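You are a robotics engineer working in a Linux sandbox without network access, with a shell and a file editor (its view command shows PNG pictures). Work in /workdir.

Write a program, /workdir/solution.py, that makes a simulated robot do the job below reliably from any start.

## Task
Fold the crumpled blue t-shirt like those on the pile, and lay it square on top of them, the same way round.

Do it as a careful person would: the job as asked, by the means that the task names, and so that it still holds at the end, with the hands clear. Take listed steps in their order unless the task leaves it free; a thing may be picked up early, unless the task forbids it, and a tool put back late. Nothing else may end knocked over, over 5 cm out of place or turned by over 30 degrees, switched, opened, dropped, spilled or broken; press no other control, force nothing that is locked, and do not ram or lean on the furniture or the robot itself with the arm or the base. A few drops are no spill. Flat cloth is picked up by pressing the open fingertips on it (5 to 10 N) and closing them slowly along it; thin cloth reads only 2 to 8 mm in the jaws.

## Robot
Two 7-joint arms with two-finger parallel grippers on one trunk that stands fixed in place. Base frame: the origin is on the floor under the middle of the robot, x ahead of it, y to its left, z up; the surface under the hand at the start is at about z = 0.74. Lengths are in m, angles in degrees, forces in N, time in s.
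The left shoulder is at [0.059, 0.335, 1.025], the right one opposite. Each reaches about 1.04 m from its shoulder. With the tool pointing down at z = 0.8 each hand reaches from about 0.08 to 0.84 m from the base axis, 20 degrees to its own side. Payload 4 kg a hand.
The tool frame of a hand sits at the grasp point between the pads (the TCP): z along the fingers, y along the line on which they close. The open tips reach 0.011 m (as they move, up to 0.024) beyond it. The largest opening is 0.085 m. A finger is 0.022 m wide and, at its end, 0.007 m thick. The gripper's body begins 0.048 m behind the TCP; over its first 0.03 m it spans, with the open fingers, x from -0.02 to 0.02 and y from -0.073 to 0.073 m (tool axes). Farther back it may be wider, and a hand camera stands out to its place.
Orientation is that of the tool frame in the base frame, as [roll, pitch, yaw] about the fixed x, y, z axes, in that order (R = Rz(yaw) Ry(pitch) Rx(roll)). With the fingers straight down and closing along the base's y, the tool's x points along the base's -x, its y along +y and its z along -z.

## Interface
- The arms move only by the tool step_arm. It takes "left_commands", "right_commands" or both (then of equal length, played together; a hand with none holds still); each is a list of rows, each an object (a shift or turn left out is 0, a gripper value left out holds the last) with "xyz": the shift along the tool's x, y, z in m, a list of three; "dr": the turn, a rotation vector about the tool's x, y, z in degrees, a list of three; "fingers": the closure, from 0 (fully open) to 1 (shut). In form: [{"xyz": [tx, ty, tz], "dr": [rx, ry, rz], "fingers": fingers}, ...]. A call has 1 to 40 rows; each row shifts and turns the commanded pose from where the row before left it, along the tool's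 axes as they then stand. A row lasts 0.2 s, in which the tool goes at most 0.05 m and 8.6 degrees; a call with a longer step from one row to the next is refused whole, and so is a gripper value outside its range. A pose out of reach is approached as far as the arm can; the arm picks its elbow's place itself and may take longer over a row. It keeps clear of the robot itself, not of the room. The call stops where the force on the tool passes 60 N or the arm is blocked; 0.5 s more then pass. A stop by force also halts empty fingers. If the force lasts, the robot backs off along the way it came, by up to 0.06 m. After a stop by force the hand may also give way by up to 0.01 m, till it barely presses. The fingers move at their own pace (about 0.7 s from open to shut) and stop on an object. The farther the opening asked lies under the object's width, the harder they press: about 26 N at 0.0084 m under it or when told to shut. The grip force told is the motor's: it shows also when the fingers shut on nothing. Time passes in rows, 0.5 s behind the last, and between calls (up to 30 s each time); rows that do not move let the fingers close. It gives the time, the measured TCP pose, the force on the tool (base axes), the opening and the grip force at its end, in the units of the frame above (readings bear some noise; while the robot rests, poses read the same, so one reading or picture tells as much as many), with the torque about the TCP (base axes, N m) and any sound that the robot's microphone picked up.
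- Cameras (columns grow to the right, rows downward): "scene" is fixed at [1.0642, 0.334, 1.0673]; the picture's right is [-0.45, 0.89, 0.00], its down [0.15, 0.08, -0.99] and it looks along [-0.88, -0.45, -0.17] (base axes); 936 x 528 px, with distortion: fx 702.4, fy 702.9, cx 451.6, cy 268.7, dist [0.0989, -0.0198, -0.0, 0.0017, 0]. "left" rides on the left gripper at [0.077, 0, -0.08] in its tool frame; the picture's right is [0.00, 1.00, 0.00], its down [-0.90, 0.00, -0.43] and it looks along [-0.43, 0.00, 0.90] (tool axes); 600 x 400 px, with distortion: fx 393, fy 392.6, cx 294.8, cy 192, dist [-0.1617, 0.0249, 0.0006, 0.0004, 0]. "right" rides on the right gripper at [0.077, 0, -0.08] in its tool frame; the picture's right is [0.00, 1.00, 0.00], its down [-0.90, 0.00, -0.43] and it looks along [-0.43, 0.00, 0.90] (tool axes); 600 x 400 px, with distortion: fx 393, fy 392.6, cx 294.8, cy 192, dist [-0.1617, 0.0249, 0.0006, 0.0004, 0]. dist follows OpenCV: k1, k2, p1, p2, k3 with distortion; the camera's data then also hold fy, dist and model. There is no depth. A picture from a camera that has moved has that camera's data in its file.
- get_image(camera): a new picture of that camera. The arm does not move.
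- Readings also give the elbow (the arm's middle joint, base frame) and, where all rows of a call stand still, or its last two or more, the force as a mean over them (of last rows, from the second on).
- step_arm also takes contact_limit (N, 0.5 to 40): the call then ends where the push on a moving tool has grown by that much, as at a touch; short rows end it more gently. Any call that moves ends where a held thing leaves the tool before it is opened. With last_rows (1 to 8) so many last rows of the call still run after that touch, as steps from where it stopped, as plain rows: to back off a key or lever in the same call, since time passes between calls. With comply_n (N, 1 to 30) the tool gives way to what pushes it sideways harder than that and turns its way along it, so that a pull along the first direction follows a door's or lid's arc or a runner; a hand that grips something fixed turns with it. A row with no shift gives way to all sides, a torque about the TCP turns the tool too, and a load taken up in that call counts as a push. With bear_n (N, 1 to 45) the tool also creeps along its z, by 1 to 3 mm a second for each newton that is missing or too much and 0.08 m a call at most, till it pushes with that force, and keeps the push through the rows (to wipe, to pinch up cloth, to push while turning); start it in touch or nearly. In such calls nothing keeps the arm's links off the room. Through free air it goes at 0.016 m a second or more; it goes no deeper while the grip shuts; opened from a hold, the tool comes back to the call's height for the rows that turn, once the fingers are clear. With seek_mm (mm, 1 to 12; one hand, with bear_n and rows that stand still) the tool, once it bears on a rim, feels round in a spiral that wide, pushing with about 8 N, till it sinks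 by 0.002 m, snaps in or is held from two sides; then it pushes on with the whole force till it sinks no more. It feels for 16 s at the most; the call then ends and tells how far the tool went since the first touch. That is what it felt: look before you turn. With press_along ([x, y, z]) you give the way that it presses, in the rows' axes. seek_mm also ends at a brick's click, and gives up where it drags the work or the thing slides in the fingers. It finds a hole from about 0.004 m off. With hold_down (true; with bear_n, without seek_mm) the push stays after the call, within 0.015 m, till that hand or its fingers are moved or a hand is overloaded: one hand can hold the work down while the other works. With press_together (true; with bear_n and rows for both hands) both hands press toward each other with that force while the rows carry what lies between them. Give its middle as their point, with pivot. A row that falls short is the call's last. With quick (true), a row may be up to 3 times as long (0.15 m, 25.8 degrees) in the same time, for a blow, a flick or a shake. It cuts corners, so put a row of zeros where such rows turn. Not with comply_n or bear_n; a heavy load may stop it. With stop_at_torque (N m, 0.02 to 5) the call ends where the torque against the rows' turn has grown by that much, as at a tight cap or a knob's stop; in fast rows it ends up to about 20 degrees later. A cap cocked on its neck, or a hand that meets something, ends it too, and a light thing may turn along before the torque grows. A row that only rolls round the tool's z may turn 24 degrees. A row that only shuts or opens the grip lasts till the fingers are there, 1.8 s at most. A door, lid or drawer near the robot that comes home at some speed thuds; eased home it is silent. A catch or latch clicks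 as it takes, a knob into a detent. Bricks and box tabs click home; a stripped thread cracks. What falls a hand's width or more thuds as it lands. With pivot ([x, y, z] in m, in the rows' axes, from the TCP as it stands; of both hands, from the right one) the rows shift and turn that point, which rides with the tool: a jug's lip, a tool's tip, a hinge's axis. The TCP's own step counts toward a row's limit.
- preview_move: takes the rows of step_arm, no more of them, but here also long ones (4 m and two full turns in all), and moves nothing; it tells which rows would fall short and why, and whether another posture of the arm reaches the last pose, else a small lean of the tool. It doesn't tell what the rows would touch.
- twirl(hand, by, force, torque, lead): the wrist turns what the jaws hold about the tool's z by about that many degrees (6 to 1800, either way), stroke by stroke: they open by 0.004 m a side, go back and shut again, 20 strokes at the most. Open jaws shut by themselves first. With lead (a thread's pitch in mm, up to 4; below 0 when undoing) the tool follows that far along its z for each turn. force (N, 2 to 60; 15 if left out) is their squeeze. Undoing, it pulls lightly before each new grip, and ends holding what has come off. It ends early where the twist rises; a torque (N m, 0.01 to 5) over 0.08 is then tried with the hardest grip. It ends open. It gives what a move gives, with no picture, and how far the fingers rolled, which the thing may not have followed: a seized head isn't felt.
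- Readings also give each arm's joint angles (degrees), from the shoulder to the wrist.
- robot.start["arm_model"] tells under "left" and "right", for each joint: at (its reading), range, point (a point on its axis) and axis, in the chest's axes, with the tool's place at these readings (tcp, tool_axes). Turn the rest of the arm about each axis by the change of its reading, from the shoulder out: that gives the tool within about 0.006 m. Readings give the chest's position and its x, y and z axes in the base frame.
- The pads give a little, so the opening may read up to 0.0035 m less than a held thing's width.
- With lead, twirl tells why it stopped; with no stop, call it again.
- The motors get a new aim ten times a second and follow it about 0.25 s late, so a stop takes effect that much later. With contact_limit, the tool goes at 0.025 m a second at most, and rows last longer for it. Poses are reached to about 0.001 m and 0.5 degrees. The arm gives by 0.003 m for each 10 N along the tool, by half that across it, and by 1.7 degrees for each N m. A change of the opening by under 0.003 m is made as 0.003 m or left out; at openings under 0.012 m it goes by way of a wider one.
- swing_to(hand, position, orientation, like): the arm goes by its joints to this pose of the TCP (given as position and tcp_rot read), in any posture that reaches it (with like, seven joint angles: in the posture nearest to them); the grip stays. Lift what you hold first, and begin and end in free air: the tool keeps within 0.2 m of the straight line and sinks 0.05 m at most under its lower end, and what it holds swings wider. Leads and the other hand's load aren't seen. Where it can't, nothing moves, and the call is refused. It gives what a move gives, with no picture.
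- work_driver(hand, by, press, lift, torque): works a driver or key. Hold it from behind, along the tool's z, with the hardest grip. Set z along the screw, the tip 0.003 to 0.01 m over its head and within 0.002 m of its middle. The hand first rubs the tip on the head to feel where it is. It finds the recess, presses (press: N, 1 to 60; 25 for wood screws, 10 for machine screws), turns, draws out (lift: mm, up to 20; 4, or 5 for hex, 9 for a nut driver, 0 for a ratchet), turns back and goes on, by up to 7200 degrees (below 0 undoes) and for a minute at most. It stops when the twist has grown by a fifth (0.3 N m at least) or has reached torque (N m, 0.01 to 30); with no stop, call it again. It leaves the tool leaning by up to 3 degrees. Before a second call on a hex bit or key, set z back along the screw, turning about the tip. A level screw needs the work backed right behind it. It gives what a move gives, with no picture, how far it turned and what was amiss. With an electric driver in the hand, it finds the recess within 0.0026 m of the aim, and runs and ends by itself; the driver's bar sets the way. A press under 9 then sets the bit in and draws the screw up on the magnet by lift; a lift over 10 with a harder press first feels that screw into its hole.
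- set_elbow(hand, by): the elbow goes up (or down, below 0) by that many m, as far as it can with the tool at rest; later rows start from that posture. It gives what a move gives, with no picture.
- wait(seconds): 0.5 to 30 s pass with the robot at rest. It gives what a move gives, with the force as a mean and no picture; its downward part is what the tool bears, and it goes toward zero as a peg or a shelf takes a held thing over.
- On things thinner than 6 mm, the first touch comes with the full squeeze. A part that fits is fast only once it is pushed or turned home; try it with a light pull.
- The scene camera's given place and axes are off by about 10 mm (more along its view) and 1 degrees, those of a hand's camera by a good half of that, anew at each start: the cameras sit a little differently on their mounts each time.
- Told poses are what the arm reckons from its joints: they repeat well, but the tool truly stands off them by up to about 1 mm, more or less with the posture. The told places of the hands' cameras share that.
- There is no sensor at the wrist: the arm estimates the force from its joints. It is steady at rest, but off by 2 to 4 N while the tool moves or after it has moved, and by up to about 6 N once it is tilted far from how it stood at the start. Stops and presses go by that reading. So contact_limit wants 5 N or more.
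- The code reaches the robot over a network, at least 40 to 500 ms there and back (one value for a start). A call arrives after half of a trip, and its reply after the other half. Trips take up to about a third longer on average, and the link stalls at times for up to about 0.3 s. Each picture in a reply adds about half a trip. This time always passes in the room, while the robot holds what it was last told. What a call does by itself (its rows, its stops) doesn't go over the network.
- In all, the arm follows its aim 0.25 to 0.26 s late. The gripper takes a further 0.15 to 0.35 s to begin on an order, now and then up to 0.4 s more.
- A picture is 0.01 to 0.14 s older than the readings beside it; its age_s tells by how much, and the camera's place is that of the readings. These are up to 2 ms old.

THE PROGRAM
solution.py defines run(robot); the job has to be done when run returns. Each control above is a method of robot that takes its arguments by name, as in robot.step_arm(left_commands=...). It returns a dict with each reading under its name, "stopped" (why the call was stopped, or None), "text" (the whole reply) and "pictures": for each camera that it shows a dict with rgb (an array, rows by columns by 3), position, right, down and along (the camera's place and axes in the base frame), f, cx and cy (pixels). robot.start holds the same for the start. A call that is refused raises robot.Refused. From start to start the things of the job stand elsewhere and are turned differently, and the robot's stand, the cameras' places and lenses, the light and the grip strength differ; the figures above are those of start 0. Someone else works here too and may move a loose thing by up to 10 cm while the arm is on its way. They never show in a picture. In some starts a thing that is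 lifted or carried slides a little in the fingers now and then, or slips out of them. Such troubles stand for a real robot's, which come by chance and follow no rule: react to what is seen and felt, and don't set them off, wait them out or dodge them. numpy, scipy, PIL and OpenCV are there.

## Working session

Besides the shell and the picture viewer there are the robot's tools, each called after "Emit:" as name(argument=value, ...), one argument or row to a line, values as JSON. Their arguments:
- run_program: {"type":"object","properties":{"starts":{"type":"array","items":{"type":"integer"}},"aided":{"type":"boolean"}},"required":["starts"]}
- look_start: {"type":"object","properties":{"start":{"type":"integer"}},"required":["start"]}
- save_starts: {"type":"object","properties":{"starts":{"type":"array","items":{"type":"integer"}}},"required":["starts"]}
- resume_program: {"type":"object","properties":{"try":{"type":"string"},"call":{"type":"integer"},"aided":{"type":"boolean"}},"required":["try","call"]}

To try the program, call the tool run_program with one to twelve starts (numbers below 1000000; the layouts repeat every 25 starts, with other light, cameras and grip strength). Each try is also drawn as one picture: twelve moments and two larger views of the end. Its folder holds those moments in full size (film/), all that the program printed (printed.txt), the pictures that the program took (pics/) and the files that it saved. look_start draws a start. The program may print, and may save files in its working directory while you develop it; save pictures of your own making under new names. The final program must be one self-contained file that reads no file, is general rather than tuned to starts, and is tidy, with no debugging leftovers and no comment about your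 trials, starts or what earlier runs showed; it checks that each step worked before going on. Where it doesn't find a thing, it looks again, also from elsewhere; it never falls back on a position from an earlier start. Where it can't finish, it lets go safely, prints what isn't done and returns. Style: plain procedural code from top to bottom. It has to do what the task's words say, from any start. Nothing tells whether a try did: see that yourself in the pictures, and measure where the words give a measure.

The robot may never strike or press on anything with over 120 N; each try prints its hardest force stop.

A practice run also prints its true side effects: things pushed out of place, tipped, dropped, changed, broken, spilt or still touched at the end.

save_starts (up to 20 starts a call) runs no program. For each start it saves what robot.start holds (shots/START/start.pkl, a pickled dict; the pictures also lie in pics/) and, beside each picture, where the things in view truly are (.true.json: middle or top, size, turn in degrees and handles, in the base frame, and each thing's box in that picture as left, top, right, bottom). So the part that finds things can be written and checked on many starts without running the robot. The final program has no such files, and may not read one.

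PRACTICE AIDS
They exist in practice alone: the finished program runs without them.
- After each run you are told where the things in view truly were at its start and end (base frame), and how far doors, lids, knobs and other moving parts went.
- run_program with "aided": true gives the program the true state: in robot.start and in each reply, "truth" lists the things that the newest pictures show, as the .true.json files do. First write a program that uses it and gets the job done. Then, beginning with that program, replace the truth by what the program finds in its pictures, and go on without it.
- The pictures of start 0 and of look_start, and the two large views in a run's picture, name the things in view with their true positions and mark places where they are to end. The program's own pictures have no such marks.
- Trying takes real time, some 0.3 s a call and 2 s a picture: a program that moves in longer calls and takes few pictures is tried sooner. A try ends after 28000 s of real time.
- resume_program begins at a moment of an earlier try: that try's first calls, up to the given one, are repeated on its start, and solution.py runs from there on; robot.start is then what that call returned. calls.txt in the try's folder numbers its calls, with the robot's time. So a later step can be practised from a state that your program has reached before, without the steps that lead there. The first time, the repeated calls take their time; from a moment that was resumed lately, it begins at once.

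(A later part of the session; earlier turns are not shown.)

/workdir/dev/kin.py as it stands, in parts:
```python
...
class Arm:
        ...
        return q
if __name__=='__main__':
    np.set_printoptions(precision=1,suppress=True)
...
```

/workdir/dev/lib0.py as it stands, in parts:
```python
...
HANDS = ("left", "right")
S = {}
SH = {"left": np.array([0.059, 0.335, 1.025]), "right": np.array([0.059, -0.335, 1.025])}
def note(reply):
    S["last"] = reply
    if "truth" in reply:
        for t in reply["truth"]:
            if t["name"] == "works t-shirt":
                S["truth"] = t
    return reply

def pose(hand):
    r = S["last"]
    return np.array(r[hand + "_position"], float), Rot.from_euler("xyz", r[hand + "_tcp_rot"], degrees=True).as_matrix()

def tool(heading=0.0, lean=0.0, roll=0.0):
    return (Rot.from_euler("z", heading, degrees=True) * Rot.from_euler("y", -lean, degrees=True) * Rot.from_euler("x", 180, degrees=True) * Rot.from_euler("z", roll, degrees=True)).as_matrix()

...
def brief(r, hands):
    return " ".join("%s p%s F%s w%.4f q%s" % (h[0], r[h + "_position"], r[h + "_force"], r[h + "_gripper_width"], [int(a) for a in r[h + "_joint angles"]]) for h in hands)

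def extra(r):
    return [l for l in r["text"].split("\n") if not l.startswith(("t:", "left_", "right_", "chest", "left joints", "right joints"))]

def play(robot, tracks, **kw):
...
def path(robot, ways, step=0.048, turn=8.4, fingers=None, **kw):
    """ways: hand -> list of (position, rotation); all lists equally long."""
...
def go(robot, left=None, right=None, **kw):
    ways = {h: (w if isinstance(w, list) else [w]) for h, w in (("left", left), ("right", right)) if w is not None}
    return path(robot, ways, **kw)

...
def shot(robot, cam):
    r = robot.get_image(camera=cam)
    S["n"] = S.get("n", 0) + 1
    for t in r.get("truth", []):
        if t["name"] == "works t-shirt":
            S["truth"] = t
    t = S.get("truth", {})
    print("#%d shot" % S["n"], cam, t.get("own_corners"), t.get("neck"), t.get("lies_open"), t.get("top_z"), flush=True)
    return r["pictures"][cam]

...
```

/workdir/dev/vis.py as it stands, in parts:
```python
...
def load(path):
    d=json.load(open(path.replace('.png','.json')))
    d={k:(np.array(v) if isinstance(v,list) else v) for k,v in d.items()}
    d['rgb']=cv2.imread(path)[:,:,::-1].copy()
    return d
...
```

```bash
cd /workdir; cat >> dev/lib0.py <<'E'

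def rod(a, t):
    K = np.array([[0, -a[2], a[1]], [a[2], 0, -a[0]], [-a[1], a[0], 0]])
    return np.eye(3) + np.sin(t) * K + (1 - np.cos(t)) * K @ K

def fk(hand, q):
    m = S["model"][hand]; c = S["chest"]
    R = np.eye(3); t = np.zeros(3); P = []; A = []
    for i in range(7):
        p, a = np.array(m["point"][i]) + c, np.array(m["axis"][i])
        P.append(R @ p + t); A.append(R @ a)
        Q = rod(a, np.radians(q[i] - m["at"][i]))
        t = t + R @ (p - Q @ p); R = R @ Q
    p = R @ (np.array(m["tcp"]) + c) + t; P = np.array(P); A = np.array(A)
    return p, R @ np.array(m["tool_axes"]).T, np.vstack([np.cross(A, p - P).T, A.T]), P

def ik(hand, p, R):
    w = p - 0.31 * R[:, 2] - SH[hand]
    az = np.degrees(np.arctan2(w[1], w[0]))
    q = np.array([-az if hand == "left" else az, 20, 0, 80, 0, 60, 0.0])
    for _ in range(60):
        a, B, J, _ = fk(hand, q)
        e = np.r_[p - a, Rot.from_matrix(R @ B.T).as_rotvec()]
        if np.abs(e).max() < 1e-3: break
        J[:, 2] = 0
        dq = np.degrees(J.T @ np.linalg.solve(J @ J.T + 1e-3 * np.eye(6), e))
        q = q + dq * min(1, 15 / np.abs(dq).max())
        q[3] = max(q[3], 5)
    return q

def swing(robot, hand, p, R):
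    p = np.array(p, float)
    t0 = time.time(); s0 = S["last"]["t"]
    q = ik(hand, p, R)
    r = note(robot.swing_to(hand=hand, position=p.tolist(), orientation=Rot.from_matrix(R).as_euler("xyz", degrees=True).tolist(), like=q.tolist()))
    S["n"] = S.get("n", 0) + 1
    print("#%d swing t=%.1f dt=%.1f real=%.1f" % (S["n"], r["t"], r["t"] - s0, time.time() - t0), np.round(q), r["stopped"], brief(r, [hand]), extra(r), flush=True)

def aim(hand, p, heading=None, least=0):
    """Tool turned to heading (default: away from the shoulder), leaning as little as reach allows."""
    p = np.array(p, float); d = p - SH[hand]
    if heading is None:
        heading = np.degrees(np.arctan2(d[1], d[0]))
    best = None
    for lean in range(least, 111, 5):
        R = tool(heading, lean)
        w = d - 0.31 * R[:, 2]; n = np.linalg.norm(w)
        if best is None or n < best[0]: best = (n, R)
        if n > 0.69: continue
        a = np.arccos(np.clip((n * n + 0.314 ** 2 - 0.421 ** 2) / (2 * n * 0.314), -1, 1))
        u = w / n; up = np.array([0, 0, 1.0]) - u * u[2]; up /= np.linalg.norm(up)
        fore = u * np.cos(a) - up * np.sin(a)
        if fore @ R[:, 2] > np.cos(np.radians(105)):
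            return (p, R)
    return (p, best[1])

def pinch2(robot, spots, opening=0.4, press=7, top=0.745):
    """spots: hand -> (xy, heading)"""
    ways = {}
    for h, (xy, heading) in spots.items():
        _, R = aim(h, [*xy, 0.77], heading)
        tip = np.array([*xy, top + 0.012 + 0.011 * np.sqrt(1 - R[2, 2] ** 2)])
        p = tip - 0.022 * R[:, 2]
        ways[h] = [(p + [0, 0, 0.07], R), (p, R)]
    path(robot, ways, fingers={h: opening for h in spots})
    fs = [opening] * 5 + list(np.linspace(opening, 1, 6)[1:]) + [1.0] * 3
    play(robot, {h: [(pose(h)[0] + pose(h)[1][:, 0] * 0.0002 * (k % 2), pose(h)[1], f) for k, f in enumerate(fs)] for h in spots}, bear_n=press)

def release(robot, hands, opening=0.4, rise=0.08):
    play(robot, {h: [(pose(h)[0] + [0, 0, 0.0003 * k], pose(h)[1], opening) for k in range(1, 5)] + [(pose(h)[0] + [0, 0, rise * k / 3], pose(h)[1], opening) for k in range(1, 4)] for h in hands})

def variant():
    return int(os.getcwd().split("start")[-1].split("_")[0])
E
cat > dev/e3.py <<'E'
def corners(robot, cam="left"):
    shot(robot, cam)
    return np.array(S["truth"]["own_corners"])

def inward(c, i, d=0.015):
    m = np.array(S["truth"]["centre"][:2]) - c[i, :2]
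    return c[i, :2] + d * m / np.linalg.norm(m)

def lay(robot, yc, sep, x0, x1, hang, hl=-20, hr=20):
    def both(x, z, s=sep):
        return aim("left", [x, yc + s / 2, z], hl, 10), aim("right", [x, yc - s / 2, z], hr, 10)
    pl, pr = pose("left")[0], pose("right")[0]
    s0 = np.linalg.norm((pl - pr)[:2])
    a = [(aim("left", pl + [0, 0, 0.12], hl), aim("right", pr + [0, 0, 0.12], hr)), both(x0, 0.76 + hang + 0.05, min(s0, sep)), both(x0, 0.76 + hang + 0.05)]
    go(robot, left=[w[0] for w in a], right=[w[1] for w in a])
    shot(robot, "scene")
    a = [both(x0 + (x1 - x0) * 0.1, 0.76 + hang - 0.04), both(x0 + (x1 - x0) * 0.55, 0.76 + hang * 0.45), both(x1, 0.785)]
    go(robot, left=[w[0] for w in a], right=[w[1] for w in a], step=0.04)

def overview(robot, yc, xf):
    go(robot, left=aim("left", [xf + 0.2, yc + 0.17, 1.3], 0, 28), right=aim("right", [xf + 0.2, yc - 0.17, 1.3], 0, 28), fingers={"left": 0, "right": 0})
    shot(robot, "right")
    return corners(robot)

def run(robot):
    note(robot.start)
    S["model"] = robot.start["arm_model"]; S["chest"] = np.array(robot.start["chest position"])
    v = variant() // 25
    pile = max((t for t in robot.start["truth"] if t["name"].startswith("folded")), key=lambda t: t["centre"][2])["centre"]
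    xf, yc = pile[0] - 0.24, pile[1] + 0.58
    c = np.array(S["truth"]["own_corners"])
    swing(robot, "left", *aim("left", [0.42, yc + 0.15, 1.05], 0))
    swing(robot, "right", *aim("right", [0.42, yc - 0.4, 1.1], 0))
    pinch2(robot, {"left": (c[3, :2] + [0.008, 0.012], -20)})
    go(robot, left=[aim("left", pose("left")[0] + [0.03, 0.03, 0.25], -20), aim("left", [xf + 0.2, yc - 0.25, 1.53], -40, 60), aim("left", [xf + 0.2, yc - 0.2, 1.5], -40, 60), aim("left", [xf + 0.2, yc + 0.25, 1.15], -20, 30)])
    go(robot, right=aim("right", [xf + 0.15, yc - 0.25, 1.1], 20, 25))
    c = corners(robot, "right")
    pinch2(robot, {"right": (inward(c, 1), 10)})
    if v % 2 == 1:
        release(robot, ["left"], rise=0.03)
        go(robot, left=aim("left", [xf + 0.15, yc + 0.55, 1.2], -20, 30), right=[aim("right", [xf + 0.2, yc - 0.1, 1.1], 20, 20), aim("right", [xf + 0.2, yc + 0.05, 1.56], 30, 70)][-1])
        go(robot, left=([xf + 0.1, yc + 0.6, 1.25], tool(-70, 90)))
        shot(robot, "left"); shot(robot, "scene")
        go(robot, right=[aim("right", [xf + 0.25, yc + 0.2, 1.52], 30, 70), aim("right", [xf + 0.25, yc - 0.4, 0.95], 0, 10)])
        go(robot, left=aim("left", [xf + 0.2, yc, 1.3], -20, 28))
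        corners(robot)
        return
    lay(robot, yc, 0.70, xf + 0.5, xf + 0.06, 0.45)
    release(robot, HANDS)
    c = overview(robot, yc, xf)
    a, b = (2, 3) if c[2, 1] > c[3, 1] else (3, 2)
    pinch2(robot, {"left": (inward(c, a), -20), "right": (inward(c, b), 20)})
    lay(robot, yc, 0.62, xf + 0.55, xf + 0.05, 0.55)
    release(robot, HANDS)
    c = overview(robot, yc, xf)
    a, b = (0, 1) if c[0, 1] > c[1, 1] else (1, 0)
    pinch2(robot, {"left": (inward(c, a, 0.02), 0), "right": (inward(c, b, 0.02), 15)})
    if v % 4 == 0:
        lay(robot, yc, 0.42, xf + 0.6, xf + 0.03, 0.6)
    else:
        lay(robot, yc, 0.42, xf + 0.02, xf + 0.62, 0.6)
    release(robot, HANDS)
    c = overview(robot, yc, xf)
E
cat dev/lib0.py dev/e3.py > solution.py
```

```text
(no output)
```

Emit:
run_program(
  starts=[0,25,50,9,34,59,2,27,52,21,46,71],
  aided=true,
)

```text
start 0: the program crashed; ended at 18 s after 2 calls; force stops 0; side effects: none; picture: runs/006_start0/film.png
truly, at the start (base frame, m): works t-shirt middle [0.534, -0.022, 0.771], its own corners (two of the hem, then the upper outer ends) [[0.459, -0.029, 0.742], [0.496, -0.126, 0.741], [0.623, -0.007, 0.741], [0.364, -0.054, 0.741]], the middle of its top edge [0.544, 0.011, 0.742], 16% lying open; folded works t-shirt middle [0.539, -0.44, 0.789], turned -90.0 degrees; folded works t-shirt middle [0.55, -0.432, 0.769], turned -89.0 degrees; folded works t-shirt middle [0.546, -0.442, 0.749], turned -91.0 degrees
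truly, at the end (base frame, m): works t-shirt middle [0.534, -0.022, 0.771], its own corners (two of the hem, then the upper outer ends) [[0.459, -0.029, 0.742], [0.496, -0.126, 0.741], [0.623, -0.007, 0.741], [0.364, -0.054, 0.741]], the middle of its top edge [0.544, 0.011, 0.742], 16% lying open; folded works t-shirt middle [0.539, -0.44, 0.789], turned -90.0 degrees; folded works t-shirt middle [0.55, -0.432, 0.769], turned -89.0 degrees; folded works t-shirt middle [0.546, -0.442, 0.749], turned -91.0 degrees
#1 swing t=9.2 dt=9.2 real=5.9 [ 6.  8.  0. 97. -0. 75. -6.] None l p[0.4201, 0.2899, 1.0498] F[1.3, -0.1, 0.2] w0.0850 q[6, 8, 0, 97, 0, 75, -5] []
#2 swing t=17.8 dt=8.6 real=6.2 [ 11.   7.   0.  89.  -0.  84. -11.] None r p[0.4203, -0.2599, 1.1001] F[-0.6, 0.1, -1.9] w0.0850 q[7, 7, -3, 88, 0, 84, -11] []
solution.py:161: RuntimeWarning: invalid value encountered in sqrt
  tip = np.array([*xy, top + 0.012 + 0.011 * np.sqrt(1 - R[2, 2] ** 2)])
Traceback (most recent call last):
  File "solution.py", line 206, in run
    pinch2(robot, {"left": (c[3, :2] + [0.008, 0.012], -20)})
    ~~~~~~^^^^^^^^^^^^^^^^^^^^^^^^^^^^^^^^^^^^^^^^^^^^^^^^^^^
  File "solution.py", line 164, in pinch2
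    path(robot, ways, fingers={h: opening for h in spots})
    ~~~~^^^^^^^^^^^^^^^^^^^^^^^^^^^^^^^^^^^^^^^^^^^^^^^^^^
  File "solution.py", line 61, in path
    n = max(n, int(np.ceil(np.linalg.norm(goal[h][0] - at[h][0]) / st)), int(np.ceil(np.degrees(Rot.from_matrix(at[h][1].T @ goal[h][1]).magnitude()) / turn)))
               ~~~^^^^^^^^^^^^^^^^^^^^^^^^^^^^^^^^^^^^^^^^^^^^^^^^^^^^^
ValueError: cannot convert float NaN to integer

start 25: the program crashed; ended at 17 s after 2 calls; force stops 0; side effects: none; picture: runs/006_start25/film.png
truly, at the start (base frame, m): works t-shirt middle [0.534, -0.022, 0.771], its own corners (two of the hem, then the upper outer ends) [[0.459, -0.029, 0.742], [0.496, -0.126, 0.741], [0.623, -0.007, 0.741], [0.364, -0.054, 0.741]], the middle of its top edge [0.544, 0.011, 0.742], 16% lying open; folded works t-shirt middle [0.539, -0.44, 0.789], turned -90.0 degrees; folded works t-shirt middle [0.55, -0.432, 0.769], turned -89.0 degrees; folded works t-shirt middle [0.546, -0.442, 0.749], turned -91.0 degrees
truly, at the end (base frame, m): works t-shirt middle [0.534, -0.022, 0.771], its own corners (two of the hem, then the upper outer ends) [[0.459, -0.029, 0.742], [0.496, -0.126, 0.741], [0.623, -0.007, 0.741], [0.364, -0.054, 0.741]], the middle of its top edge [0.544, 0.011, 0.742], 16% lying open; folded works t-shirt middle [0.539, -0.44, 0.789], turned -90.0 degrees; folded works t-shirt middle [0.55, -0.432, 0.769], turned -89.0 degrees; folded works t-shirt middle [0.546, -0.442, 0.749], turned -91.0 degrees
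#1 swing t=8.6 dt=8.6 real=5.6 [ 6.  8.  0. 97. -0. 75. -6.] None l p[0.4202, 0.2897, 1.05] F[-0.1, -2.1, -1.1] w0.0853 q[3, 8, -2, 96, 0, 75, -6] []
#2 swing t=17.2 dt=8.6 real=5.9 [ 11.   7.   0.  89.   0.  84. -11.] None r p[0.4202, -0.2598, 1.1002] F[0.0, 0.0, -0.1] w0.0853 q[6, 7, -5, 88, 0, 84, -11] []
solution.py:161: RuntimeWarning: invalid value encountered in sqrt
  tip = np.array([*xy, top + 0.012 + 0.011 * np.sqrt(1 - R[2, 2] ** 2)])
Traceback (most recent call last):
  File "solution.py", line 206, in run
    pinch2(robot, {"left": (c[3, :2] + [0.008, 0.012], -20)})
    ~~~~~~^^^^^^^^^^^^^^^^^^^^^^^^^^^^^^^^^^^^^^^^^^^^^^^^^^^
  File "solution.py", line 164, in pinch2
    path(robot, ways, fingers={h: opening for h in spots})
    ~~~~^^^^^^^^^^^^^^^^^^^^^^^^^^^^^^^^^^^^^^^^^^^^^^^^^^
  File "solution.py", line 61, in path
    n = max(n, int(np.ceil(np.linalg.norm(goal[h][0] - at[h][0]) / st)), int(np.ceil(np.degrees(Rot.from_matrix(at[h][1].T @ goal[h][1]).magnitude()) / turn)))
               ~~~^^^^^^^^^^^^^^^^^^^^^^^^^^^^^^^^^^^^^^^^^^^^^^^^^^^^^
ValueError: cannot convert float NaN to integer

start 50: the program crashed; ended at 18 s after 2 calls; force stops 0; side effects: none; picture: runs/006_start50/film.png
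truly, at the start (base frame, m): works t-shirt middle [0.534, -0.022, 0.771], its own corners (two of the hem, then the upper outer ends) [[0.459, -0.029, 0.742], [0.496, -0.126, 0.741], [0.623, -0.007, 0.741], [0.364, -0.054, 0.741]], the middle of its top edge [0.544, 0.011, 0.742], 16% lying open; folded works t-shirt middle [0.539, -0.44, 0.789], turned -90.0 degrees; folded works t-shirt middle [0.55, -0.432, 0.769], turned -89.0 degrees; folded works t-shirt middle [0.546, -0.442, 0.749], turned -91.0 degrees
truly, at the end (base frame, m): works t-shirt middle [0.534, -0.022, 0.771], its own corners (two of the hem, then the upper outer ends) [[0.459, -0.029, 0.742], [0.496, -0.126, 0.741], [0.623, -0.007, 0.741], [0.364, -0.054, 0.741]], the middle of its top edge [0.544, 0.011, 0.742], 16% lying open; folded works t-shirt middle [0.539, -0.44, 0.789], turned -90.0 degrees; folded works t-shirt middle [0.55, -0.432, 0.769], turned -89.0 degrees; folded works t-shirt middle [0.546, -0.442, 0.749], turned -91.0 degrees
#1 swing t=9.0 dt=9.0 real=6.0 [ 6.  8.  0. 97. -0. 75. -6.] None l p[0.4201, 0.29, 1.0499] F[0.5, 0.1, -1.5] w0.0852 q[5, 8, 0, 97, 0, 74, -6] []
#2 swing t=17.8 dt=8.8 real=7.0 [ 11.   7.   0.  89.  -0.  84. -11.] None r p[0.4201, -0.2593, 1.1] F[1.0, -1.6, 0.4] w0.0852 q[7, 7, -3, 88, 0, 84, -11] []
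solution.py:161: RuntimeWarning: invalid value encountered in sqrt
  tip = np.array([*xy, top + 0.012 + 0.011 * np.sqrt(1 - R[2, 2] ** 2)])
Traceback (most recent call last):
  File "solution.py", line 206, in run
    pinch2(robot, {"left": (c[3, :2] + [0.008, 0.012], -20)})
    ~~~~~~^^^^^^^^^^^^^^^^^^^^^^^^^^^^^^^^^^^^^^^^^^^^^^^^^^^
  File "solution.py", line 164, in pinch2
    path(robot, ways, fingers={h: opening for h in spots})
    ~~~~^^^^^^^^^^^^^^^^^^^^^^^^^^^^^^^^^^^^^^^^^^^^^^^^^^
  File "solution.py", line 61, in path
    n = max(n, int(np.ceil(np.linalg.norm(goal[h][0] - at[h][0]) / st)), int(np.ceil(np.degrees(Rot.from_matrix(at[h][1].T @ goal[h][1]).magnitude()) / turn)))
               ~~~^^^^^^^^^^^^^^^^^^^^^^^^^^^^^^^^^^^^^^^^^^^^^^^^^^^^^
ValueError: cannot convert float NaN to integer

start 9: the program crashed; ended at 18 s after 2 calls; force stops 0; side effects: none; picture: runs/006_start9/film.png
truly, at the start (base frame, m): works t-shirt middle [0.477, 0.037, 0.77], its own corners (two of the hem, then the upper outer ends) [[0.401, 0.034, 0.742], [0.432, -0.064, 0.741], [0.567, 0.046, 0.741], [0.305, 0.016, 0.741]], the middle of its top edge [0.488, 0.07, 0.742], 16% lying open; folded works t-shirt middle [0.439, -0.44, 0.789], turned -90.0 degrees; folded works t-shirt middle [0.45, -0.432, 0.769], turned -89.0 degrees; folded works t-shirt middle [0.446, -0.442, 0.749], turned -91.0 degrees
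truly, at the end (base frame, m): works t-shirt middle [0.477, 0.037, 0.77], its own corners (two of the hem, then the upper outer ends) [[0.401, 0.034, 0.742], [0.432, -0.064, 0.741], [0.567, 0.046, 0.741], [0.305, 0.016, 0.741]], the middle of its top edge [0.488, 0.07, 0.742], 16% lying open; folded works t-shirt middle [0.439, -0.44, 0.789], turned -90.0 degrees; folded works t-shirt middle [0.45, -0.432, 0.769], turned -89.0 degrees; folded works t-shirt middle [0.446, -0.442, 0.749], turned -91.0 degrees
#1 swing t=8.8 dt=8.8 real=4.8 [ 6.  8.  0. 97. -0. 75. -6.] None l p[0.4202, 0.2899, 1.0499] F[2.0, 0.6, 0.5] w0.0853 q[3, 8, -3, 96, 0, 75, -6] []
#2 swing t=17.8 dt=9.0 real=5.3 [ 11.   7.   0.  89.  -0.  84. -11.] None r p[0.4199, -0.2597, 1.1] F[-1.5, -0.2, -1.0] w0.0853 q[9, 7, -1, 88, 0, 84, -11] []
solution.py:161: RuntimeWarning: invalid value encountered in sqrt
  tip = np.array([*xy, top + 0.012 + 0.011 * np.sqrt(1 - R[2, 2] ** 2)])
Traceback (most recent call last):
  File "solution.py", line 206, in run
    pinch2(robot, {"left": (c[3, :2] + [0.008, 0.012], -20)})
    ~~~~~~^^^^^^^^^^^^^^^^^^^^^^^^^^^^^^^^^^^^^^^^^^^^^^^^^^^
  File "solution.py", line 164, in pinch2
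    path(robot, ways, fingers={h: opening for h in spots})
    ~~~~^^^^^^^^^^^^^^^^^^^^^^^^^^^^^^^^^^^^^^^^^^^^^^^^^^
  File "solution.py", line 61, in path
    n = max(n, int(np.ceil(np.linalg.norm(goal[h][0] - at[h][0]) / st)), int(np.ceil(np.degrees(Rot.from_matrix(at[h][1].T @ goal[h][1]).magnitude()) / turn)))
               ~~~^^^^^^^^^^^^^^^^^^^^^^^^^^^^^^^^^^^^^^^^^^^^^^^^^^^^^
ValueError: cannot convert float NaN to integer

start 34: the program crashed; ended at 17 s after 2 calls; force stops 0; side effects: none; picture: runs/006_start34/film.png
truly, at the start (base frame, m): works t-shirt middle [0.477, 0.037, 0.77], its own corners (two of the hem, then the upper outer ends) [[0.401, 0.034, 0.742], [0.432, -0.064, 0.741], [0.567, 0.046, 0.741], [0.305, 0.016, 0.741]], the middle of its top edge [0.488, 0.069, 0.742], 16% lying open; folded works t-shirt middle [0.439, -0.44, 0.789], turned -90.0 degrees; folded works t-shirt middle [0.45, -0.432, 0.769], turned -89.0 degrees
truly, at the end (base frame, m): works t-shirt middle [0.477, 0.037, 0.77], its own corners (two of the hem, then the upper outer ends) [[0.401, 0.034, 0.742], [0.432, -0.064, 0.741], [0.567, 0.046, 0.741], [0.305, 0.016, 0.741]], the middle of its top edge [0.488, 0.069, 0.742], 16% lying open; folded works t-shirt middle [0.439, -0.44, 0.789], turned -90.0 degrees; folded works t-shirt middle [0.45, -0.432, 0.769], turned -89.0 degrees; folded works t-shirt middle [0.446, -0.442, 0.749], turned -91.0 degrees
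#1 swing t=8.7 dt=8.7 real=5.2 [ 6.  8.  0. 97. -0. 75. -6.] None l p[0.42, 0.2903, 1.05] F[0.3, -0.8, 0.0] w0.0851 q[3, 8, -3, 96, 0, 75, -6] []
#2 swing t=17.2 dt=8.5 real=7.2 [ 11.   7.   0.  88.  -0.  84. -11.] None r p[0.4204, -0.2601, 1.0996] F[1.1, 0.3, -1.2] w0.0851 q[8, 7, -3, 88, 0, 84, -11] []
solution.py:161: RuntimeWarning: invalid value encountered in sqrt
  tip = np.array([*xy, top + 0.012 + 0.011 * np.sqrt(1 - R[2, 2] ** 2)])
Traceback (most recent call last):
  File "solution.py", line 206, in run
    pinch2(robot, {"left": (c[3, :2] + [0.008, 0.012], -20)})
    ~~~~~~^^^^^^^^^^^^^^^^^^^^^^^^^^^^^^^^^^^^^^^^^^^^^^^^^^^
  File "solution.py", line 164, in pinch2
    path(robot, ways, fingers={h: opening for h in spots})
    ~~~~^^^^^^^^^^^^^^^^^^^^^^^^^^^^^^^^^^^^^^^^^^^^^^^^^^
  File "solution.py", line 61, in path
    n = max(n, int(np.ceil(np.linalg.norm(goal[h][0] - at[h][0]) / st)), int(np.ceil(np.degrees(Rot.from_matrix(at[h][1].T @ goal[h][1]).magnitude()) / turn)))
               ~~~^^^^^^^^^^^^^^^^^^^^^^^^^^^^^^^^^^^^^^^^^^^^^^^^^^^^^
ValueError: cannot convert float NaN to integer

start 59: the program crashed; ended at 18 s after 2 calls; force stops 0; side effects: none; picture: runs/006_start59/film.png
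truly, at the start (base frame, m): works t-shirt middle [0.477, 0.037, 0.77], its own corners (two of the hem, then the upper outer ends) [[0.401, 0.034, 0.742], [0.432, -0.064, 0.741], [0.567, 0.046, 0.741], [0.305, 0.016, 0.741]], the middle of its top edge [0.488, 0.069, 0.742], 16% lying open; folded works t-shirt middle [0.439, -0.44, 0.789], turned -90.0 degrees; folded works t-shirt middle [0.45, -0.432, 0.769], turned -89.0 degrees; folded works t-shirt middle [0.446, -0.442, 0.749], turned -91.0 degrees
truly, at the end (base frame, m): works t-shirt middle [0.477, 0.037, 0.77], its own corners (two of the hem, then the upper outer ends) [[0.401, 0.034, 0.742], [0.432, -0.064, 0.741], [0.567, 0.046, 0.741], [0.305, 0.016, 0.741]], the middle of its top edge [0.488, 0.069, 0.742], 16% lying open; folded works t-shirt middle [0.439, -0.44, 0.789], turned -90.0 degrees; folded works t-shirt middle [0.45, -0.432, 0.769], turned -89.0 degrees; folded works t-shirt middle [0.446, -0.442, 0.749], turned -91.0 degrees
#1 swing t=9.0 dt=9.0 real=4.8 [ 6.  8.  0. 97. -0. 75. -6.] None l p[0.4205, 0.2896, 1.0498] F[0.9, -0.9, 1.8] w0.0853 q[3, 8, -3, 96, 0, 75, -6] []
#2 swing t=17.5 dt=8.5 real=4.7 [ 11.   7.   0.  89.   0.  84. -11.] None r p[0.4205, -0.2602, 1.1001] F[-0.3, 2.4, -0.8] w0.0853 q[7, 7, -4, 88, 0, 84, -11] []
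solution.py:161: RuntimeWarning: invalid value encountered in sqrt
  tip = np.array([*xy, top + 0.012 + 0.011 * np.sqrt(1 - R[2, 2] ** 2)])
Traceback (most recent call last):
  File "solution.py", line 206, in run
    pinch2(robot, {"left": (c[3, :2] + [0.008, 0.012], -20)})
    ~~~~~~^^^^^^^^^^^^^^^^^^^^^^^^^^^^^^^^^^^^^^^^^^^^^^^^^^^
  File "solution.py", line 164, in pinch2
    path(robot, ways, fingers={h: opening for h in spots})
    ~~~~^^^^^^^^^^^^^^^^^^^^^^^^^^^^^^^^^^^^^^^^^^^^^^^^^^
  File "solution.py", line 61, in path
    n = max(n, int(np.ceil(np.linalg.norm(goal[h][0] - at[h][0]) / st)), int(np.ceil(np.degrees(Rot.from_matrix(at[h][1].T @ goal[h][1]).magnitude()) / turn)))
               ~~~^^^^^^^^^^^^^^^^^^^^^^^^^^^^^^^^^^^^^^^^^^^^^^^^^^^^^
ValueError: cannot convert float NaN to integer

start 2: the program crashed; ended at 17 s after 2 calls; force stops 0; side effects: none; picture: runs/006_start2/film.png
truly, at the start (base frame, m): works t-shirt middle [0.521, -0.016, 0.77], its own corners (two of the hem, then the upper outer ends) [[0.458, -0.06, 0.742], [0.538, -0.125, 0.741], [0.591, 0.041, 0.741], [0.387, -0.126, 0.741]], the middle of its top edge [0.512, 0.018, 0.742], 16% lying open; folded works t-shirt middle [0.489, -0.39, 0.789], turned -90.0 degrees; folded works t-shirt middle [0.5, -0.382, 0.769], turned -89.0 degrees; folded works t-shirt middle [0.496, -0.392, 0.749], turned -91.0 degrees
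truly, at the end (base frame, m): works t-shirt middle [0.521, -0.016, 0.77], its own corners (two of the hem, then the upper outer ends) [[0.458, -0.06, 0.742], [0.538, -0.125, 0.741], [0.591, 0.041, 0.741], [0.387, -0.126, 0.741]], the middle of its top edge [0.512, 0.018, 0.742], 16% lying open; folded works t-shirt middle [0.489, -0.39, 0.789], turned -90.0 degrees; folded works t-shirt middle [0.5, -0.382, 0.769], turned -89.0 degrees; folded works t-shirt middle [0.496, -0.392, 0.749], turned -91.0 degrees
#1 swing t=8.2 dt=8.2 real=4.2 [-2.  8.  0. 97. -0. 75.  2.] None l p[0.4205, 0.3396, 1.0506] F[-0.6, -0.4, 1.2] w0.0851 q[-2, 7, 0, 97, 0, 75, 1] []
#2 swing t=16.9 dt=8.7 real=5.7 [ 18.   9.   0.  86.   0.  84. -18.] None r p[0.4205, -0.2104, 1.1] F[0.5, -1.3, 0.1] w0.0851 q[16, 9, -2, 86, 0, 84, -18] []
solution.py:161: RuntimeWarning: invalid value encountered in sqrt
  tip = np.array([*xy, top + 0.012 + 0.011 * np.sqrt(1 - R[2, 2] ** 2)])
Traceback (most recent call last):
  File "solution.py", line 206, in run
    pinch2(robot, {"left": (c[3, :2] + [0.008, 0.012], -20)})
    ~~~~~~^^^^^^^^^^^^^^^^^^^^^^^^^^^^^^^^^^^^^^^^^^^^^^^^^^^
  File "solution.py", line 164, in pinch2
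    path(robot, ways, fingers={h: opening for h in spots})
    ~~~~^^^^^^^^^^^^^^^^^^^^^^^^^^^^^^^^^^^^^^^^^^^^^^^^^^
  File "solution.py", line 61, in path
    n = max(n, int(np.ceil(np.linalg.norm(goal[h][0] - at[h][0]) / st)), int(np.ceil(np.degrees(Rot.from_matrix(at[h][1].T @ goal[h][1]).magnitude()) / turn)))
               ~~~^^^^^^^^^^^^^^^^^^^^^^^^^^^^^^^^^^^^^^^^^^^^^^^^^^^^^
ValueError: cannot convert float NaN to integer

start 27: the program crashed; ended at 18 s after 2 calls; force stops 0; side effects: none; picture: runs/006_start27/film.png
truly, at the start (base frame, m): works t-shirt middle [0.521, -0.016, 0.77], its own corners (two of the hem, then the upper outer ends) [[0.458, -0.06, 0.742], [0.538, -0.125, 0.741], [0.591, 0.041, 0.741], [0.387, -0.126, 0.741]], the middle of its top edge [0.512, 0.018, 0.742], 16% lying open; folded works t-shirt middle [0.489, -0.39, 0.789], turned -90.0 degrees; folded works t-shirt middle [0.5, -0.382, 0.769], turned -89.0 degrees
truly, at the end (base frame, m): works t-shirt middle [0.521, -0.016, 0.77], its own corners (two of the hem, then the upper outer ends) [[0.458, -0.06, 0.742], [0.538, -0.125, 0.741], [0.591, 0.041, 0.741], [0.387, -0.126, 0.741]], the middle of its top edge [0.512, 0.018, 0.742], 16% lying open; folded works t-shirt middle [0.489, -0.39, 0.789], turned -90.0 degrees; folded works t-shirt middle [0.5, -0.382, 0.769], turned -89.0 degrees; folded works t-shirt middle [0.496, -0.392, 0.749], turned -91.0 degrees
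#1 swing t=8.7 dt=8.7 real=5.0 [-2.  8.  0. 97. -0. 75.  2.] None l p[0.4198, 0.3401, 1.0497] F[0.1, 0.5, -1.0] w0.0853 q[-3, 7, -1, 97, 0, 74, 1] []
#2 swing t=17.7 dt=9.0 real=5.2 [ 18.   9.   0.  86.  -0.  84. -18.] None r p[0.42, -0.2097, 1.1001] F[1.9, 0.0, 0.5] w0.0853 q[17, 9, 0, 86, 0, 84, -18] []
solution.py:161: RuntimeWarning: invalid value encountered in sqrt
  tip = np.array([*xy, top + 0.012 + 0.011 * np.sqrt(1 - R[2, 2] ** 2)])
Traceback (most recent call last):
  File "solution.py", line 206, in run
    pinch2(robot, {"left": (c[3, :2] + [0.008, 0.012], -20)})
    ~~~~~~^^^^^^^^^^^^^^^^^^^^^^^^^^^^^^^^^^^^^^^^^^^^^^^^^^^
  File "solution.py", line 164, in pinch2
    path(robot, ways, fingers={h: opening for h in spots})
    ~~~~^^^^^^^^^^^^^^^^^^^^^^^^^^^^^^^^^^^^^^^^^^^^^^^^^^
  File "solution.py", line 61, in path
    n = max(n, int(np.ceil(np.linalg.norm(goal[h][0] - at[h][0]) / st)), int(np.ceil(np.degrees(Rot.from_matrix(at[h][1].T @ goal[h][1]).magnitude()) / turn)))
               ~~~^^^^^^^^^^^^^^^^^^^^^^^^^^^^^^^^^^^^^^^^^^^^^^^^^^^^^
ValueError: cannot convert float NaN to integer

start 52: the program crashed; ended at 18 s after 2 calls; force stops 0; side effects: none; picture: runs/006_start52/film.png
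truly, at the start (base frame, m): works t-shirt middle [0.521, -0.016, 0.77], its own corners (two of the hem, then the upper outer ends) [[0.458, -0.06, 0.742], [0.538, -0.125, 0.741], [0.591, 0.041, 0.741], [0.387, -0.126, 0.741]], the middle of its top edge [0.512, 0.018, 0.742], 16% lying open; folded works t-shirt middle [0.489, -0.39, 0.789], turned -90.0 degrees; folded works t-shirt middle [0.5, -0.382, 0.769], turned -89.0 degrees; folded works t-shirt middle [0.496, -0.392, 0.749], turned -91.0 degrees
truly, at the end (base frame, m): works t-shirt middle [0.521, -0.016, 0.77], its own corners (two of the hem, then the upper outer ends) [[0.458, -0.06, 0.742], [0.538, -0.125, 0.741], [0.591, 0.041, 0.741], [0.387, -0.126, 0.741]], the middle of its top edge [0.512, 0.018, 0.742], 16% lying open; folded works t-shirt middle [0.489, -0.39, 0.789], turned -90.0 degrees; folded works t-shirt middle [0.5, -0.382, 0.769], turned -89.0 degrees; folded works t-shirt middle [0.496, -0.392, 0.749], turned -91.0 degrees
#1 swing t=8.9 dt=8.9 real=4.7 [-2.  8.  0. 97. -0. 75.  2.] None l p[0.4202, 0.3402, 1.0503] F[-1.2, -1.1, -0.2] w0.0851 q[-2, 7, 0, 97, 0, 75, 2] []
#2 swing t=17.8 dt=8.9 real=7.1 [ 18.   9.   0.  86.   0.  84. -18.] None r p[0.4206, -0.2101, 1.1003] F[2.1, 0.1, 0.5] w0.0851 q[17, 9, -1, 86, 0, 84, -18] []
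solution.py:161: RuntimeWarning: invalid value encountered in sqrt
  tip = np.array([*xy, top + 0.012 + 0.011 * np.sqrt(1 - R[2, 2] ** 2)])
Traceback (most recent call last):
  File "solution.py", line 206, in run
    pinch2(robot, {"left": (c[3, :2] + [0.008, 0.012], -20)})
    ~~~~~~^^^^^^^^^^^^^^^^^^^^^^^^^^^^^^^^^^^^^^^^^^^^^^^^^^^
  File "solution.py", line 164, in pinch2
    path(robot, ways, fingers={h: opening for h in spots})
    ~~~~^^^^^^^^^^^^^^^^^^^^^^^^^^^^^^^^^^^^^^^^^^^^^^^^^^
  File "solution.py", line 61, in path
    n = max(n, int(np.ceil(np.linalg.norm(goal[h][0] - at[h][0]) / st)), int(np.ceil(np.degrees(Rot.from_matrix(at[h][1].T @ goal[h][1]).magnitude()) / turn)))
               ~~~^^^^^^^^^^^^^^^^^^^^^^^^^^^^^^^^^^^^^^^^^^^^^^^^^^^^^
ValueError: cannot convert float NaN to integer

start 21: the program crashed; ended at 18 s after 2 calls; force stops 0; side effects: none; picture: runs/006_start21/film.png
truly, at the start (base frame, m): works t-shirt middle [0.554, 0.023, 0.77], its own corners (two of the hem, then the upper outer ends) [[0.48, 0.004, 0.742], [0.533, -0.085, 0.741], [0.638, 0.054, 0.741], [0.391, -0.037, 0.741]], the middle of its top edge [0.557, 0.058, 0.742], 16% lying open; folded works t-shirt middle [0.539, -0.44, 0.789], turned -90.0 degrees; folded works t-shirt middle [0.55, -0.432, 0.769], turned -89.0 degrees; folded works t-shirt middle [0.546, -0.442, 0.749], turned -91.0 degrees
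truly, at the end (base frame, m): works t-shirt middle [0.554, 0.023, 0.77], its own corners (two of the hem, then the upper outer ends) [[0.48, 0.004, 0.742], [0.533, -0.085, 0.741], [0.638, 0.054, 0.741], [0.391, -0.037, 0.741]], the middle of its top edge [0.557, 0.058, 0.742], 16% lying open; folded works t-shirt middle [0.539, -0.44, 0.789], turned -90.0 degrees; folded works t-shirt middle [0.55, -0.432, 0.769], turned -89.0 degrees; folded works t-shirt middle [0.546, -0.442, 0.749], turned -91.0 degrees
#1 swing t=9.3 dt=9.3 real=5.1 [ 6.  8.  0. 97. -0. 75. -6.] None l p[0.4198, 0.2895, 1.0499] F[0.6, 0.4, 0.1] w0.0852 q[7, 8, 1, 97, 0, 74, -5] []
#2 swing t=17.5 dt=8.2 real=5.5 [ 11.   7.   0.  89.  -0.  84. -11.] None r p[0.42, -0.2598, 1.1002] F[-0.7, 0.7, 0.1] w0.0852 q[8, 7, -2, 88, 0, 84, -11] []
solution.py:161: RuntimeWarning: invalid value encountered in sqrt
  tip = np.array([*xy, top + 0.012 + 0.011 * np.sqrt(1 - R[2, 2] ** 2)])
Traceback (most recent call last):
  File "solution.py", line 206, in run
    pinch2(robot, {"left": (c[3, :2] + [0.008, 0.012], -20)})
    ~~~~~~^^^^^^^^^^^^^^^^^^^^^^^^^^^^^^^^^^^^^^^^^^^^^^^^^^^
  File "solution.py", line 164, in pinch2
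    path(robot, ways, fingers={h: opening for h in spots})
    ~~~~^^^^^^^^^^^^^^^^^^^^^^^^^^^^^^^^^^^^^^^^^^^^^^^^^^
  File "solution.py", line 61, in path
    n = max(n, int(np.ceil(np.linalg.norm(goal[h][0] - at[h][0]) / st)), int(np.ceil(np.degrees(Rot.from_matrix(at[h][1].T @ goal[h][1]).magnitude()) / turn)))
               ~~~^^^^^^^^^^^^^^^^^^^^^^^^^^^^^^^^^^^^^^^^^^^^^^^^^^^^^
ValueError: cannot convert float NaN to integer

start 46: the program crashed; ended at 17 s after 2 calls; force stops 0; side effects: none; picture: runs/006_start46/film.png
truly, at the start (base frame, m): works t-shirt middle [0.554, 0.023, 0.77], its own corners (two of the hem, then the upper outer ends) [[0.48, 0.004, 0.742], [0.533, -0.085, 0.741], [0.638, 0.054, 0.741], [0.391, -0.037, 0.741]], the middle of its top edge [0.557, 0.058, 0.742], 16% lying open; folded works t-shirt middle [0.539, -0.44, 0.789], turned -90.0 degrees; folded works t-shirt middle [0.55, -0.432, 0.769], turned -89.0 degrees; folded works t-shirt middle [0.546, -0.442, 0.749], turned -91.0 degrees
truly, at the end (base frame, m): works t-shirt middle [0.554, 0.023, 0.77], its own corners (two of the hem, then the upper outer ends) [[0.48, 0.004, 0.742], [0.533, -0.085, 0.741], [0.638, 0.054, 0.741], [0.391, -0.037, 0.741]], the middle of its top edge [0.557, 0.058, 0.742], 16% lying open; folded works t-shirt middle [0.539, -0.44, 0.789], turned -90.0 degrees; folded works t-shirt middle [0.55, -0.432, 0.769], turned -89.0 degrees; folded works t-shirt middle [0.546, -0.442, 0.749], turned -91.0 degrees
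#1 swing t=8.2 dt=8.2 real=5.4 [ 6.  8.  0. 97. -0. 75. -6.] None l p[0.42, 0.2899, 1.0502] F[0.9, 0.7, 0.0] w0.0853 q[2, 8, -3, 97, 0, 74, -6] []
#2 swing t=16.7 dt=8.5 real=5.6 [ 11.   7.   0.  89.   0.  84. -11.] None r p[0.42, -0.2605, 1.1005] F[1.5, -1.8, -2.2] w0.0853 q[9, 7, -1, 88, 0, 84, -11] []
solution.py:161: RuntimeWarning: invalid value encountered in sqrt
  tip = np.array([*xy, top + 0.012 + 0.011 * np.sqrt(1 - R[2, 2] ** 2)])
Traceback (most recent call last):
  File "solution.py", line 206, in run
    pinch2(robot, {"left": (c[3, :2] + [0.008, 0.012], -20)})
    ~~~~~~^^^^^^^^^^^^^^^^^^^^^^^^^^^^^^^^^^^^^^^^^^^^^^^^^^^
  File "solution.py", line 164, in pinch2
    path(robot, ways, fingers={h: opening for h in spots})
    ~~~~^^^^^^^^^^^^^^^^^^^^^^^^^^^^^^^^^^^^^^^^^^^^^^^^^^
  File "solution.py", line 61, in path
    n = max(n, int(np.ceil(np.linalg.norm(goal[h][0] - at[h][0]) / st)), int(np.ceil(np.degrees(Rot.from_matrix(at[h][1].T @ goal[h][1]).magnitude()) / turn)))
               ~~~^^^^^^^^^^^^^^^^^^^^^^^^^^^^^^^^^^^^^^^^^^^^^^^^^^^^^
ValueError: cannot convert float NaN to integer

start 71: the program crashed; ended at 17 s after 2 calls; force stops 0; side effects: none; picture: runs/006_start71/film.png
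truly, at the start (base frame, m): works t-shirt middle [0.554, 0.024, 0.77], its own corners (two of the hem, then the upper outer ends) [[0.48, 0.004, 0.742], [0.533, -0.085, 0.741], [0.638, 0.054, 0.741], [0.391, -0.037, 0.741]], the middle of its top edge [0.557, 0.058, 0.742], 16% lying open; folded works t-shirt middle [0.539, -0.44, 0.789], turned -90.0 degrees; folded works t-shirt middle [0.55, -0.432, 0.769], turned -89.0 degrees
truly, at the end (base frame, m): works t-shirt middle [0.554, 0.024, 0.77], its own corners (two of the hem, then the upper outer ends) [[0.48, 0.004, 0.742], [0.533, -0.085, 0.741], [0.638, 0.054, 0.741], [0.391, -0.037, 0.741]], the middle of its top edge [0.557, 0.058, 0.742], 16% lying open; folded works t-shirt middle [0.539, -0.44, 0.789], turned -90.0 degrees; folded works t-shirt middle [0.55, -0.432, 0.769], turned -89.0 degrees; folded works t-shirt middle [0.546, -0.442, 0.749], turned -91.0 degrees
#1 swing t=8.8 dt=8.8 real=5.1 [ 6.  8.  0. 97. -0. 75. -6.] None l p[0.42, 0.2899, 1.0495] F[0.1, -0.3, 1.6] w0.0853 q[3, 8, -2, 96, 0, 75, -6] []
#2 swing t=17.3 dt=8.5 real=6.6 [ 11.   7.   0.  89.   0.  84. -11.] None r p[0.4201, -0.2603, 1.1] F[-0.6, -0.3, -0.7] w0.0853 q[10, 7, -1, 88, 0, 84, -10] []
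solution.py:161: RuntimeWarning: invalid value encountered in sqrt
  tip = np.array([*xy, top + 0.012 + 0.011 * np.sqrt(1 - R[2, 2] ** 2)])
Traceback (most recent call last):
  File "solution.py", line 206, in run
    pinch2(robot, {"left": (c[3, :2] + [0.008, 0.012], -20)})
    ~~~~~~^^^^^^^^^^^^^^^^^^^^^^^^^^^^^^^^^^^^^^^^^^^^^^^^^^^
  File "solution.py", line 164, in pinch2
    path(robot, ways, fingers={h: opening for h in spots})
    ~~~~^^^^^^^^^^^^^^^^^^^^^^^^^^^^^^^^^^^^^^^^^^^^^^^^^^
  File "solution.py", line 61, in path
    n = max(n, int(np.ceil(np.linalg.norm(goal[h][0] - at[h][0]) / st)), int(np.ceil(np.degrees(Rot.from_matrix(at[h][1].T @ goal[h][1]).magnitude()) / turn)))
               ~~~^^^^^^^^^^^^^^^^^^^^^^^^^^^^^^^^^^^^^^^^^^^^^^^^^^^^^
ValueError: cannot convert float NaN to integer
```

```bash
cd /workdir; sed -i 's/np.sqrt(1 - R\[2, 2\] \*\* 2)/np.hypot(R[0, 2], R[1, 2])/' dev/lib0.py
cat > dev/wrap.py <<'E'

_run = run
def run(robot):
    import sys, traceback
    out = sys.stdout
    sys.stdout = open("log.txt", "w", buffering=1)
    try:
        _run(robot)
    except Exception as e:
        traceback.print_exc(file=sys.stdout)
        out.write("EXC %r\n" % (e,))
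    sys.stdout = out
E
cat > dev/mock.py <<'E'
"""Kinematic stand-in for the robot: catches plain coding errors and poses out of reach."""
import sys, os, pickle, json, runpy, numpy as np
from scipy.spatial.transform import Rotation as Rot
sys.path.insert(0,'/workdir/dev')
from kin import Arm
class Refused(Exception): pass
class Mock:
    Refused=Refused
    def __init__(s,i):
        s.start=pickle.load(open(f'/workdir/shots/{i%25}/start.pkl','rb'))
        th={}
        for c in ['scene','left','right']:
            for t in json.load(open(f'/workdir/shots/{i%25}/pics/000_{c}.true.json'))['things']: th[(t['name'],tuple(t['centre']))]=t
        s.start['truth']=list(th.values())
        s.arm={h:Arm(s.start,h) for h in('left','right')}; s.q={h:s.arm[h].at.copy() for h in s.arm}; s.t=0.; s.w={h:0.085 for h in s.arm}
    def reply(s,txt=''):
        r={'t':s.t,'stopped':None,'text':txt,'pictures':{},'truth':s.start['truth']}
        for h in s.arm:
            p,R,_,P=s.arm[h].fk(s.q[h])
            r.update({h+'_position':np.round(p,4).tolist(),h+'_tcp_rot':Rot.from_matrix(R).as_euler('xyz',degrees=True).tolist(),h+'_force':[0,0,0],h+'_gripper_width':s.w[h],h+'_joint angles':s.q[h].tolist(),h+'_elbow':P[3].tolist()})
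        return r
    def step_arm(s,left_commands=None,right_commands=None,**kw):
        txt=''; k=3 if kw.get('quick') else 1
        if left_commands and right_commands: assert len(left_commands)==len(right_commands)
        for h,rows in(('left',left_commands),('right',right_commands)):
            if not rows: continue
            assert len(rows)<=40
            p,R,_,_=s.arm[h].fk(s.q[h]); n=len(rows)
            for i,row in enumerate(rows):
                d=np.array(row.get('xyz',[0,0,0])); v=np.array(row.get('dr',[0,0,0]),float)
                if not(np.linalg.norm(d)<=0.05*k and np.linalg.norm(v)<=8.6*k): raise Refused(f'{h} row {i} {d} {v}')
                p=p+R@d; R=R@Rot.from_rotvec(v,degrees=True).as_matrix()
                q=s.q[h].copy(); q[2]*=0.7
                s.q[h],e,f=s.arm[h].ik(q,p,R)
                if e>0.003 or f>1: txt+=f'{h} SHORT row {i} {e:.3f} {f:.0f} {np.round(s.q[h])}\n'; break
                if 'fingers' in row: assert 0<=row['fingers']<=1; s.w[h]=max(0.0035,0.085*(1-row['fingers']))
        s.t+=0.2*n+0.7
        return s.reply(txt)
    def swing_to(s,hand,position,orientation,like=None):
        s.q[hand],e,f=s.arm[hand].ik(like,np.array(position),Rot.from_euler('xyz',orientation,degrees=True).as_matrix()); s.t+=5
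        return s.reply('' if e<0.003 else 'SHORT')
    def wait(s,seconds): s.t+=seconds; return s.reply()
    def set_elbow(s,hand,by): return s.reply()
    def get_image(s,camera): return {'pictures':s.start['pictures'],'truth':s.start['truth']}
if __name__=='__main__':
    for a in sys.argv[1:]:
        d=f'/tmp/mock/x_start{a}'; os.makedirs(d,exist_ok=True); os.chdir(d)
        m=Mock(int(a)); runpy.run_path('/workdir/solution.py')['run'](m)
        print(a,'t=%.0f'%m.t); os.system("grep -n 'SHORT\\|Error' log.txt | sed 's/play.*\\[.\\(left\\|right\\) SHORT/\\1 SHORT/' | cut -c1-200")
E
cat dev/lib0.py dev/e3.py dev/wrap.py > solution.py; python3 dev/mock.py 0 25 50 9 34 59 2 27 52 21
```

```text
30:#30 left SHORT row 21 0.025 0 [-59.  66. -86. 141.  86.  64. -62.]', '']
12:#12 left SHORT row 5 0.006 0 [-83.  64. -91.  24.   5. 117.  67.]', '']
12:#12 right SHORT row 16 0.023 0 [-22.  54. -86. 143.  80.  61. -99.]', '']
21:#21 left SHORT row 19 0.026 0 [-94.  63. -86. 145.  82.  58. -29.]', 'right SHORT row 19 0.024 0 [  -4.   63.  -86.  145.   86.   71. -121.]', '']
30:#30 left SHORT row 19 0.034 1 [-132.  -37.  -86.  142.  -60.   55.  108.]', '']
12:#12 left SHORT row 5 0.003 2 [ -98.   66. -104.   36.   10.  117.   64.]', '']
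12:#12 right SHORT row 16 0.023 0 [-22.  54. -86. 143.  80.  61. -99.]', '']
21:#21 left SHORT row 19 0.026 0 [-94.  63. -86. 145.  82.  58. -29.]', 'right SHORT row 19 0.024 0 [  -4.   63.  -86.  145.   86.   71. -121.]', '']
30:#30 left SHORT row 8 0.009 0 [-71. -20.  34. 144. -79. 117. 121.]', '']
30:#30 left SHORT row 21 0.031 1 [-77.  63. -86. 145.  84.  59. -48.]', '']
12:#12 left SHORT row 3 0.009 0 [-88.  57. -77.  24.   4. 117.  70.]', '']
30:#30 left SHORT row 21 0.025 0 [-59.  65. -86. 141.  86.  64. -62.]', '']
0 t=87
25 t=48
50 t=90
9 t=86
34 t=48
59 t=90
2 t=87
27 t=48
52 t=90
21 t=86
```

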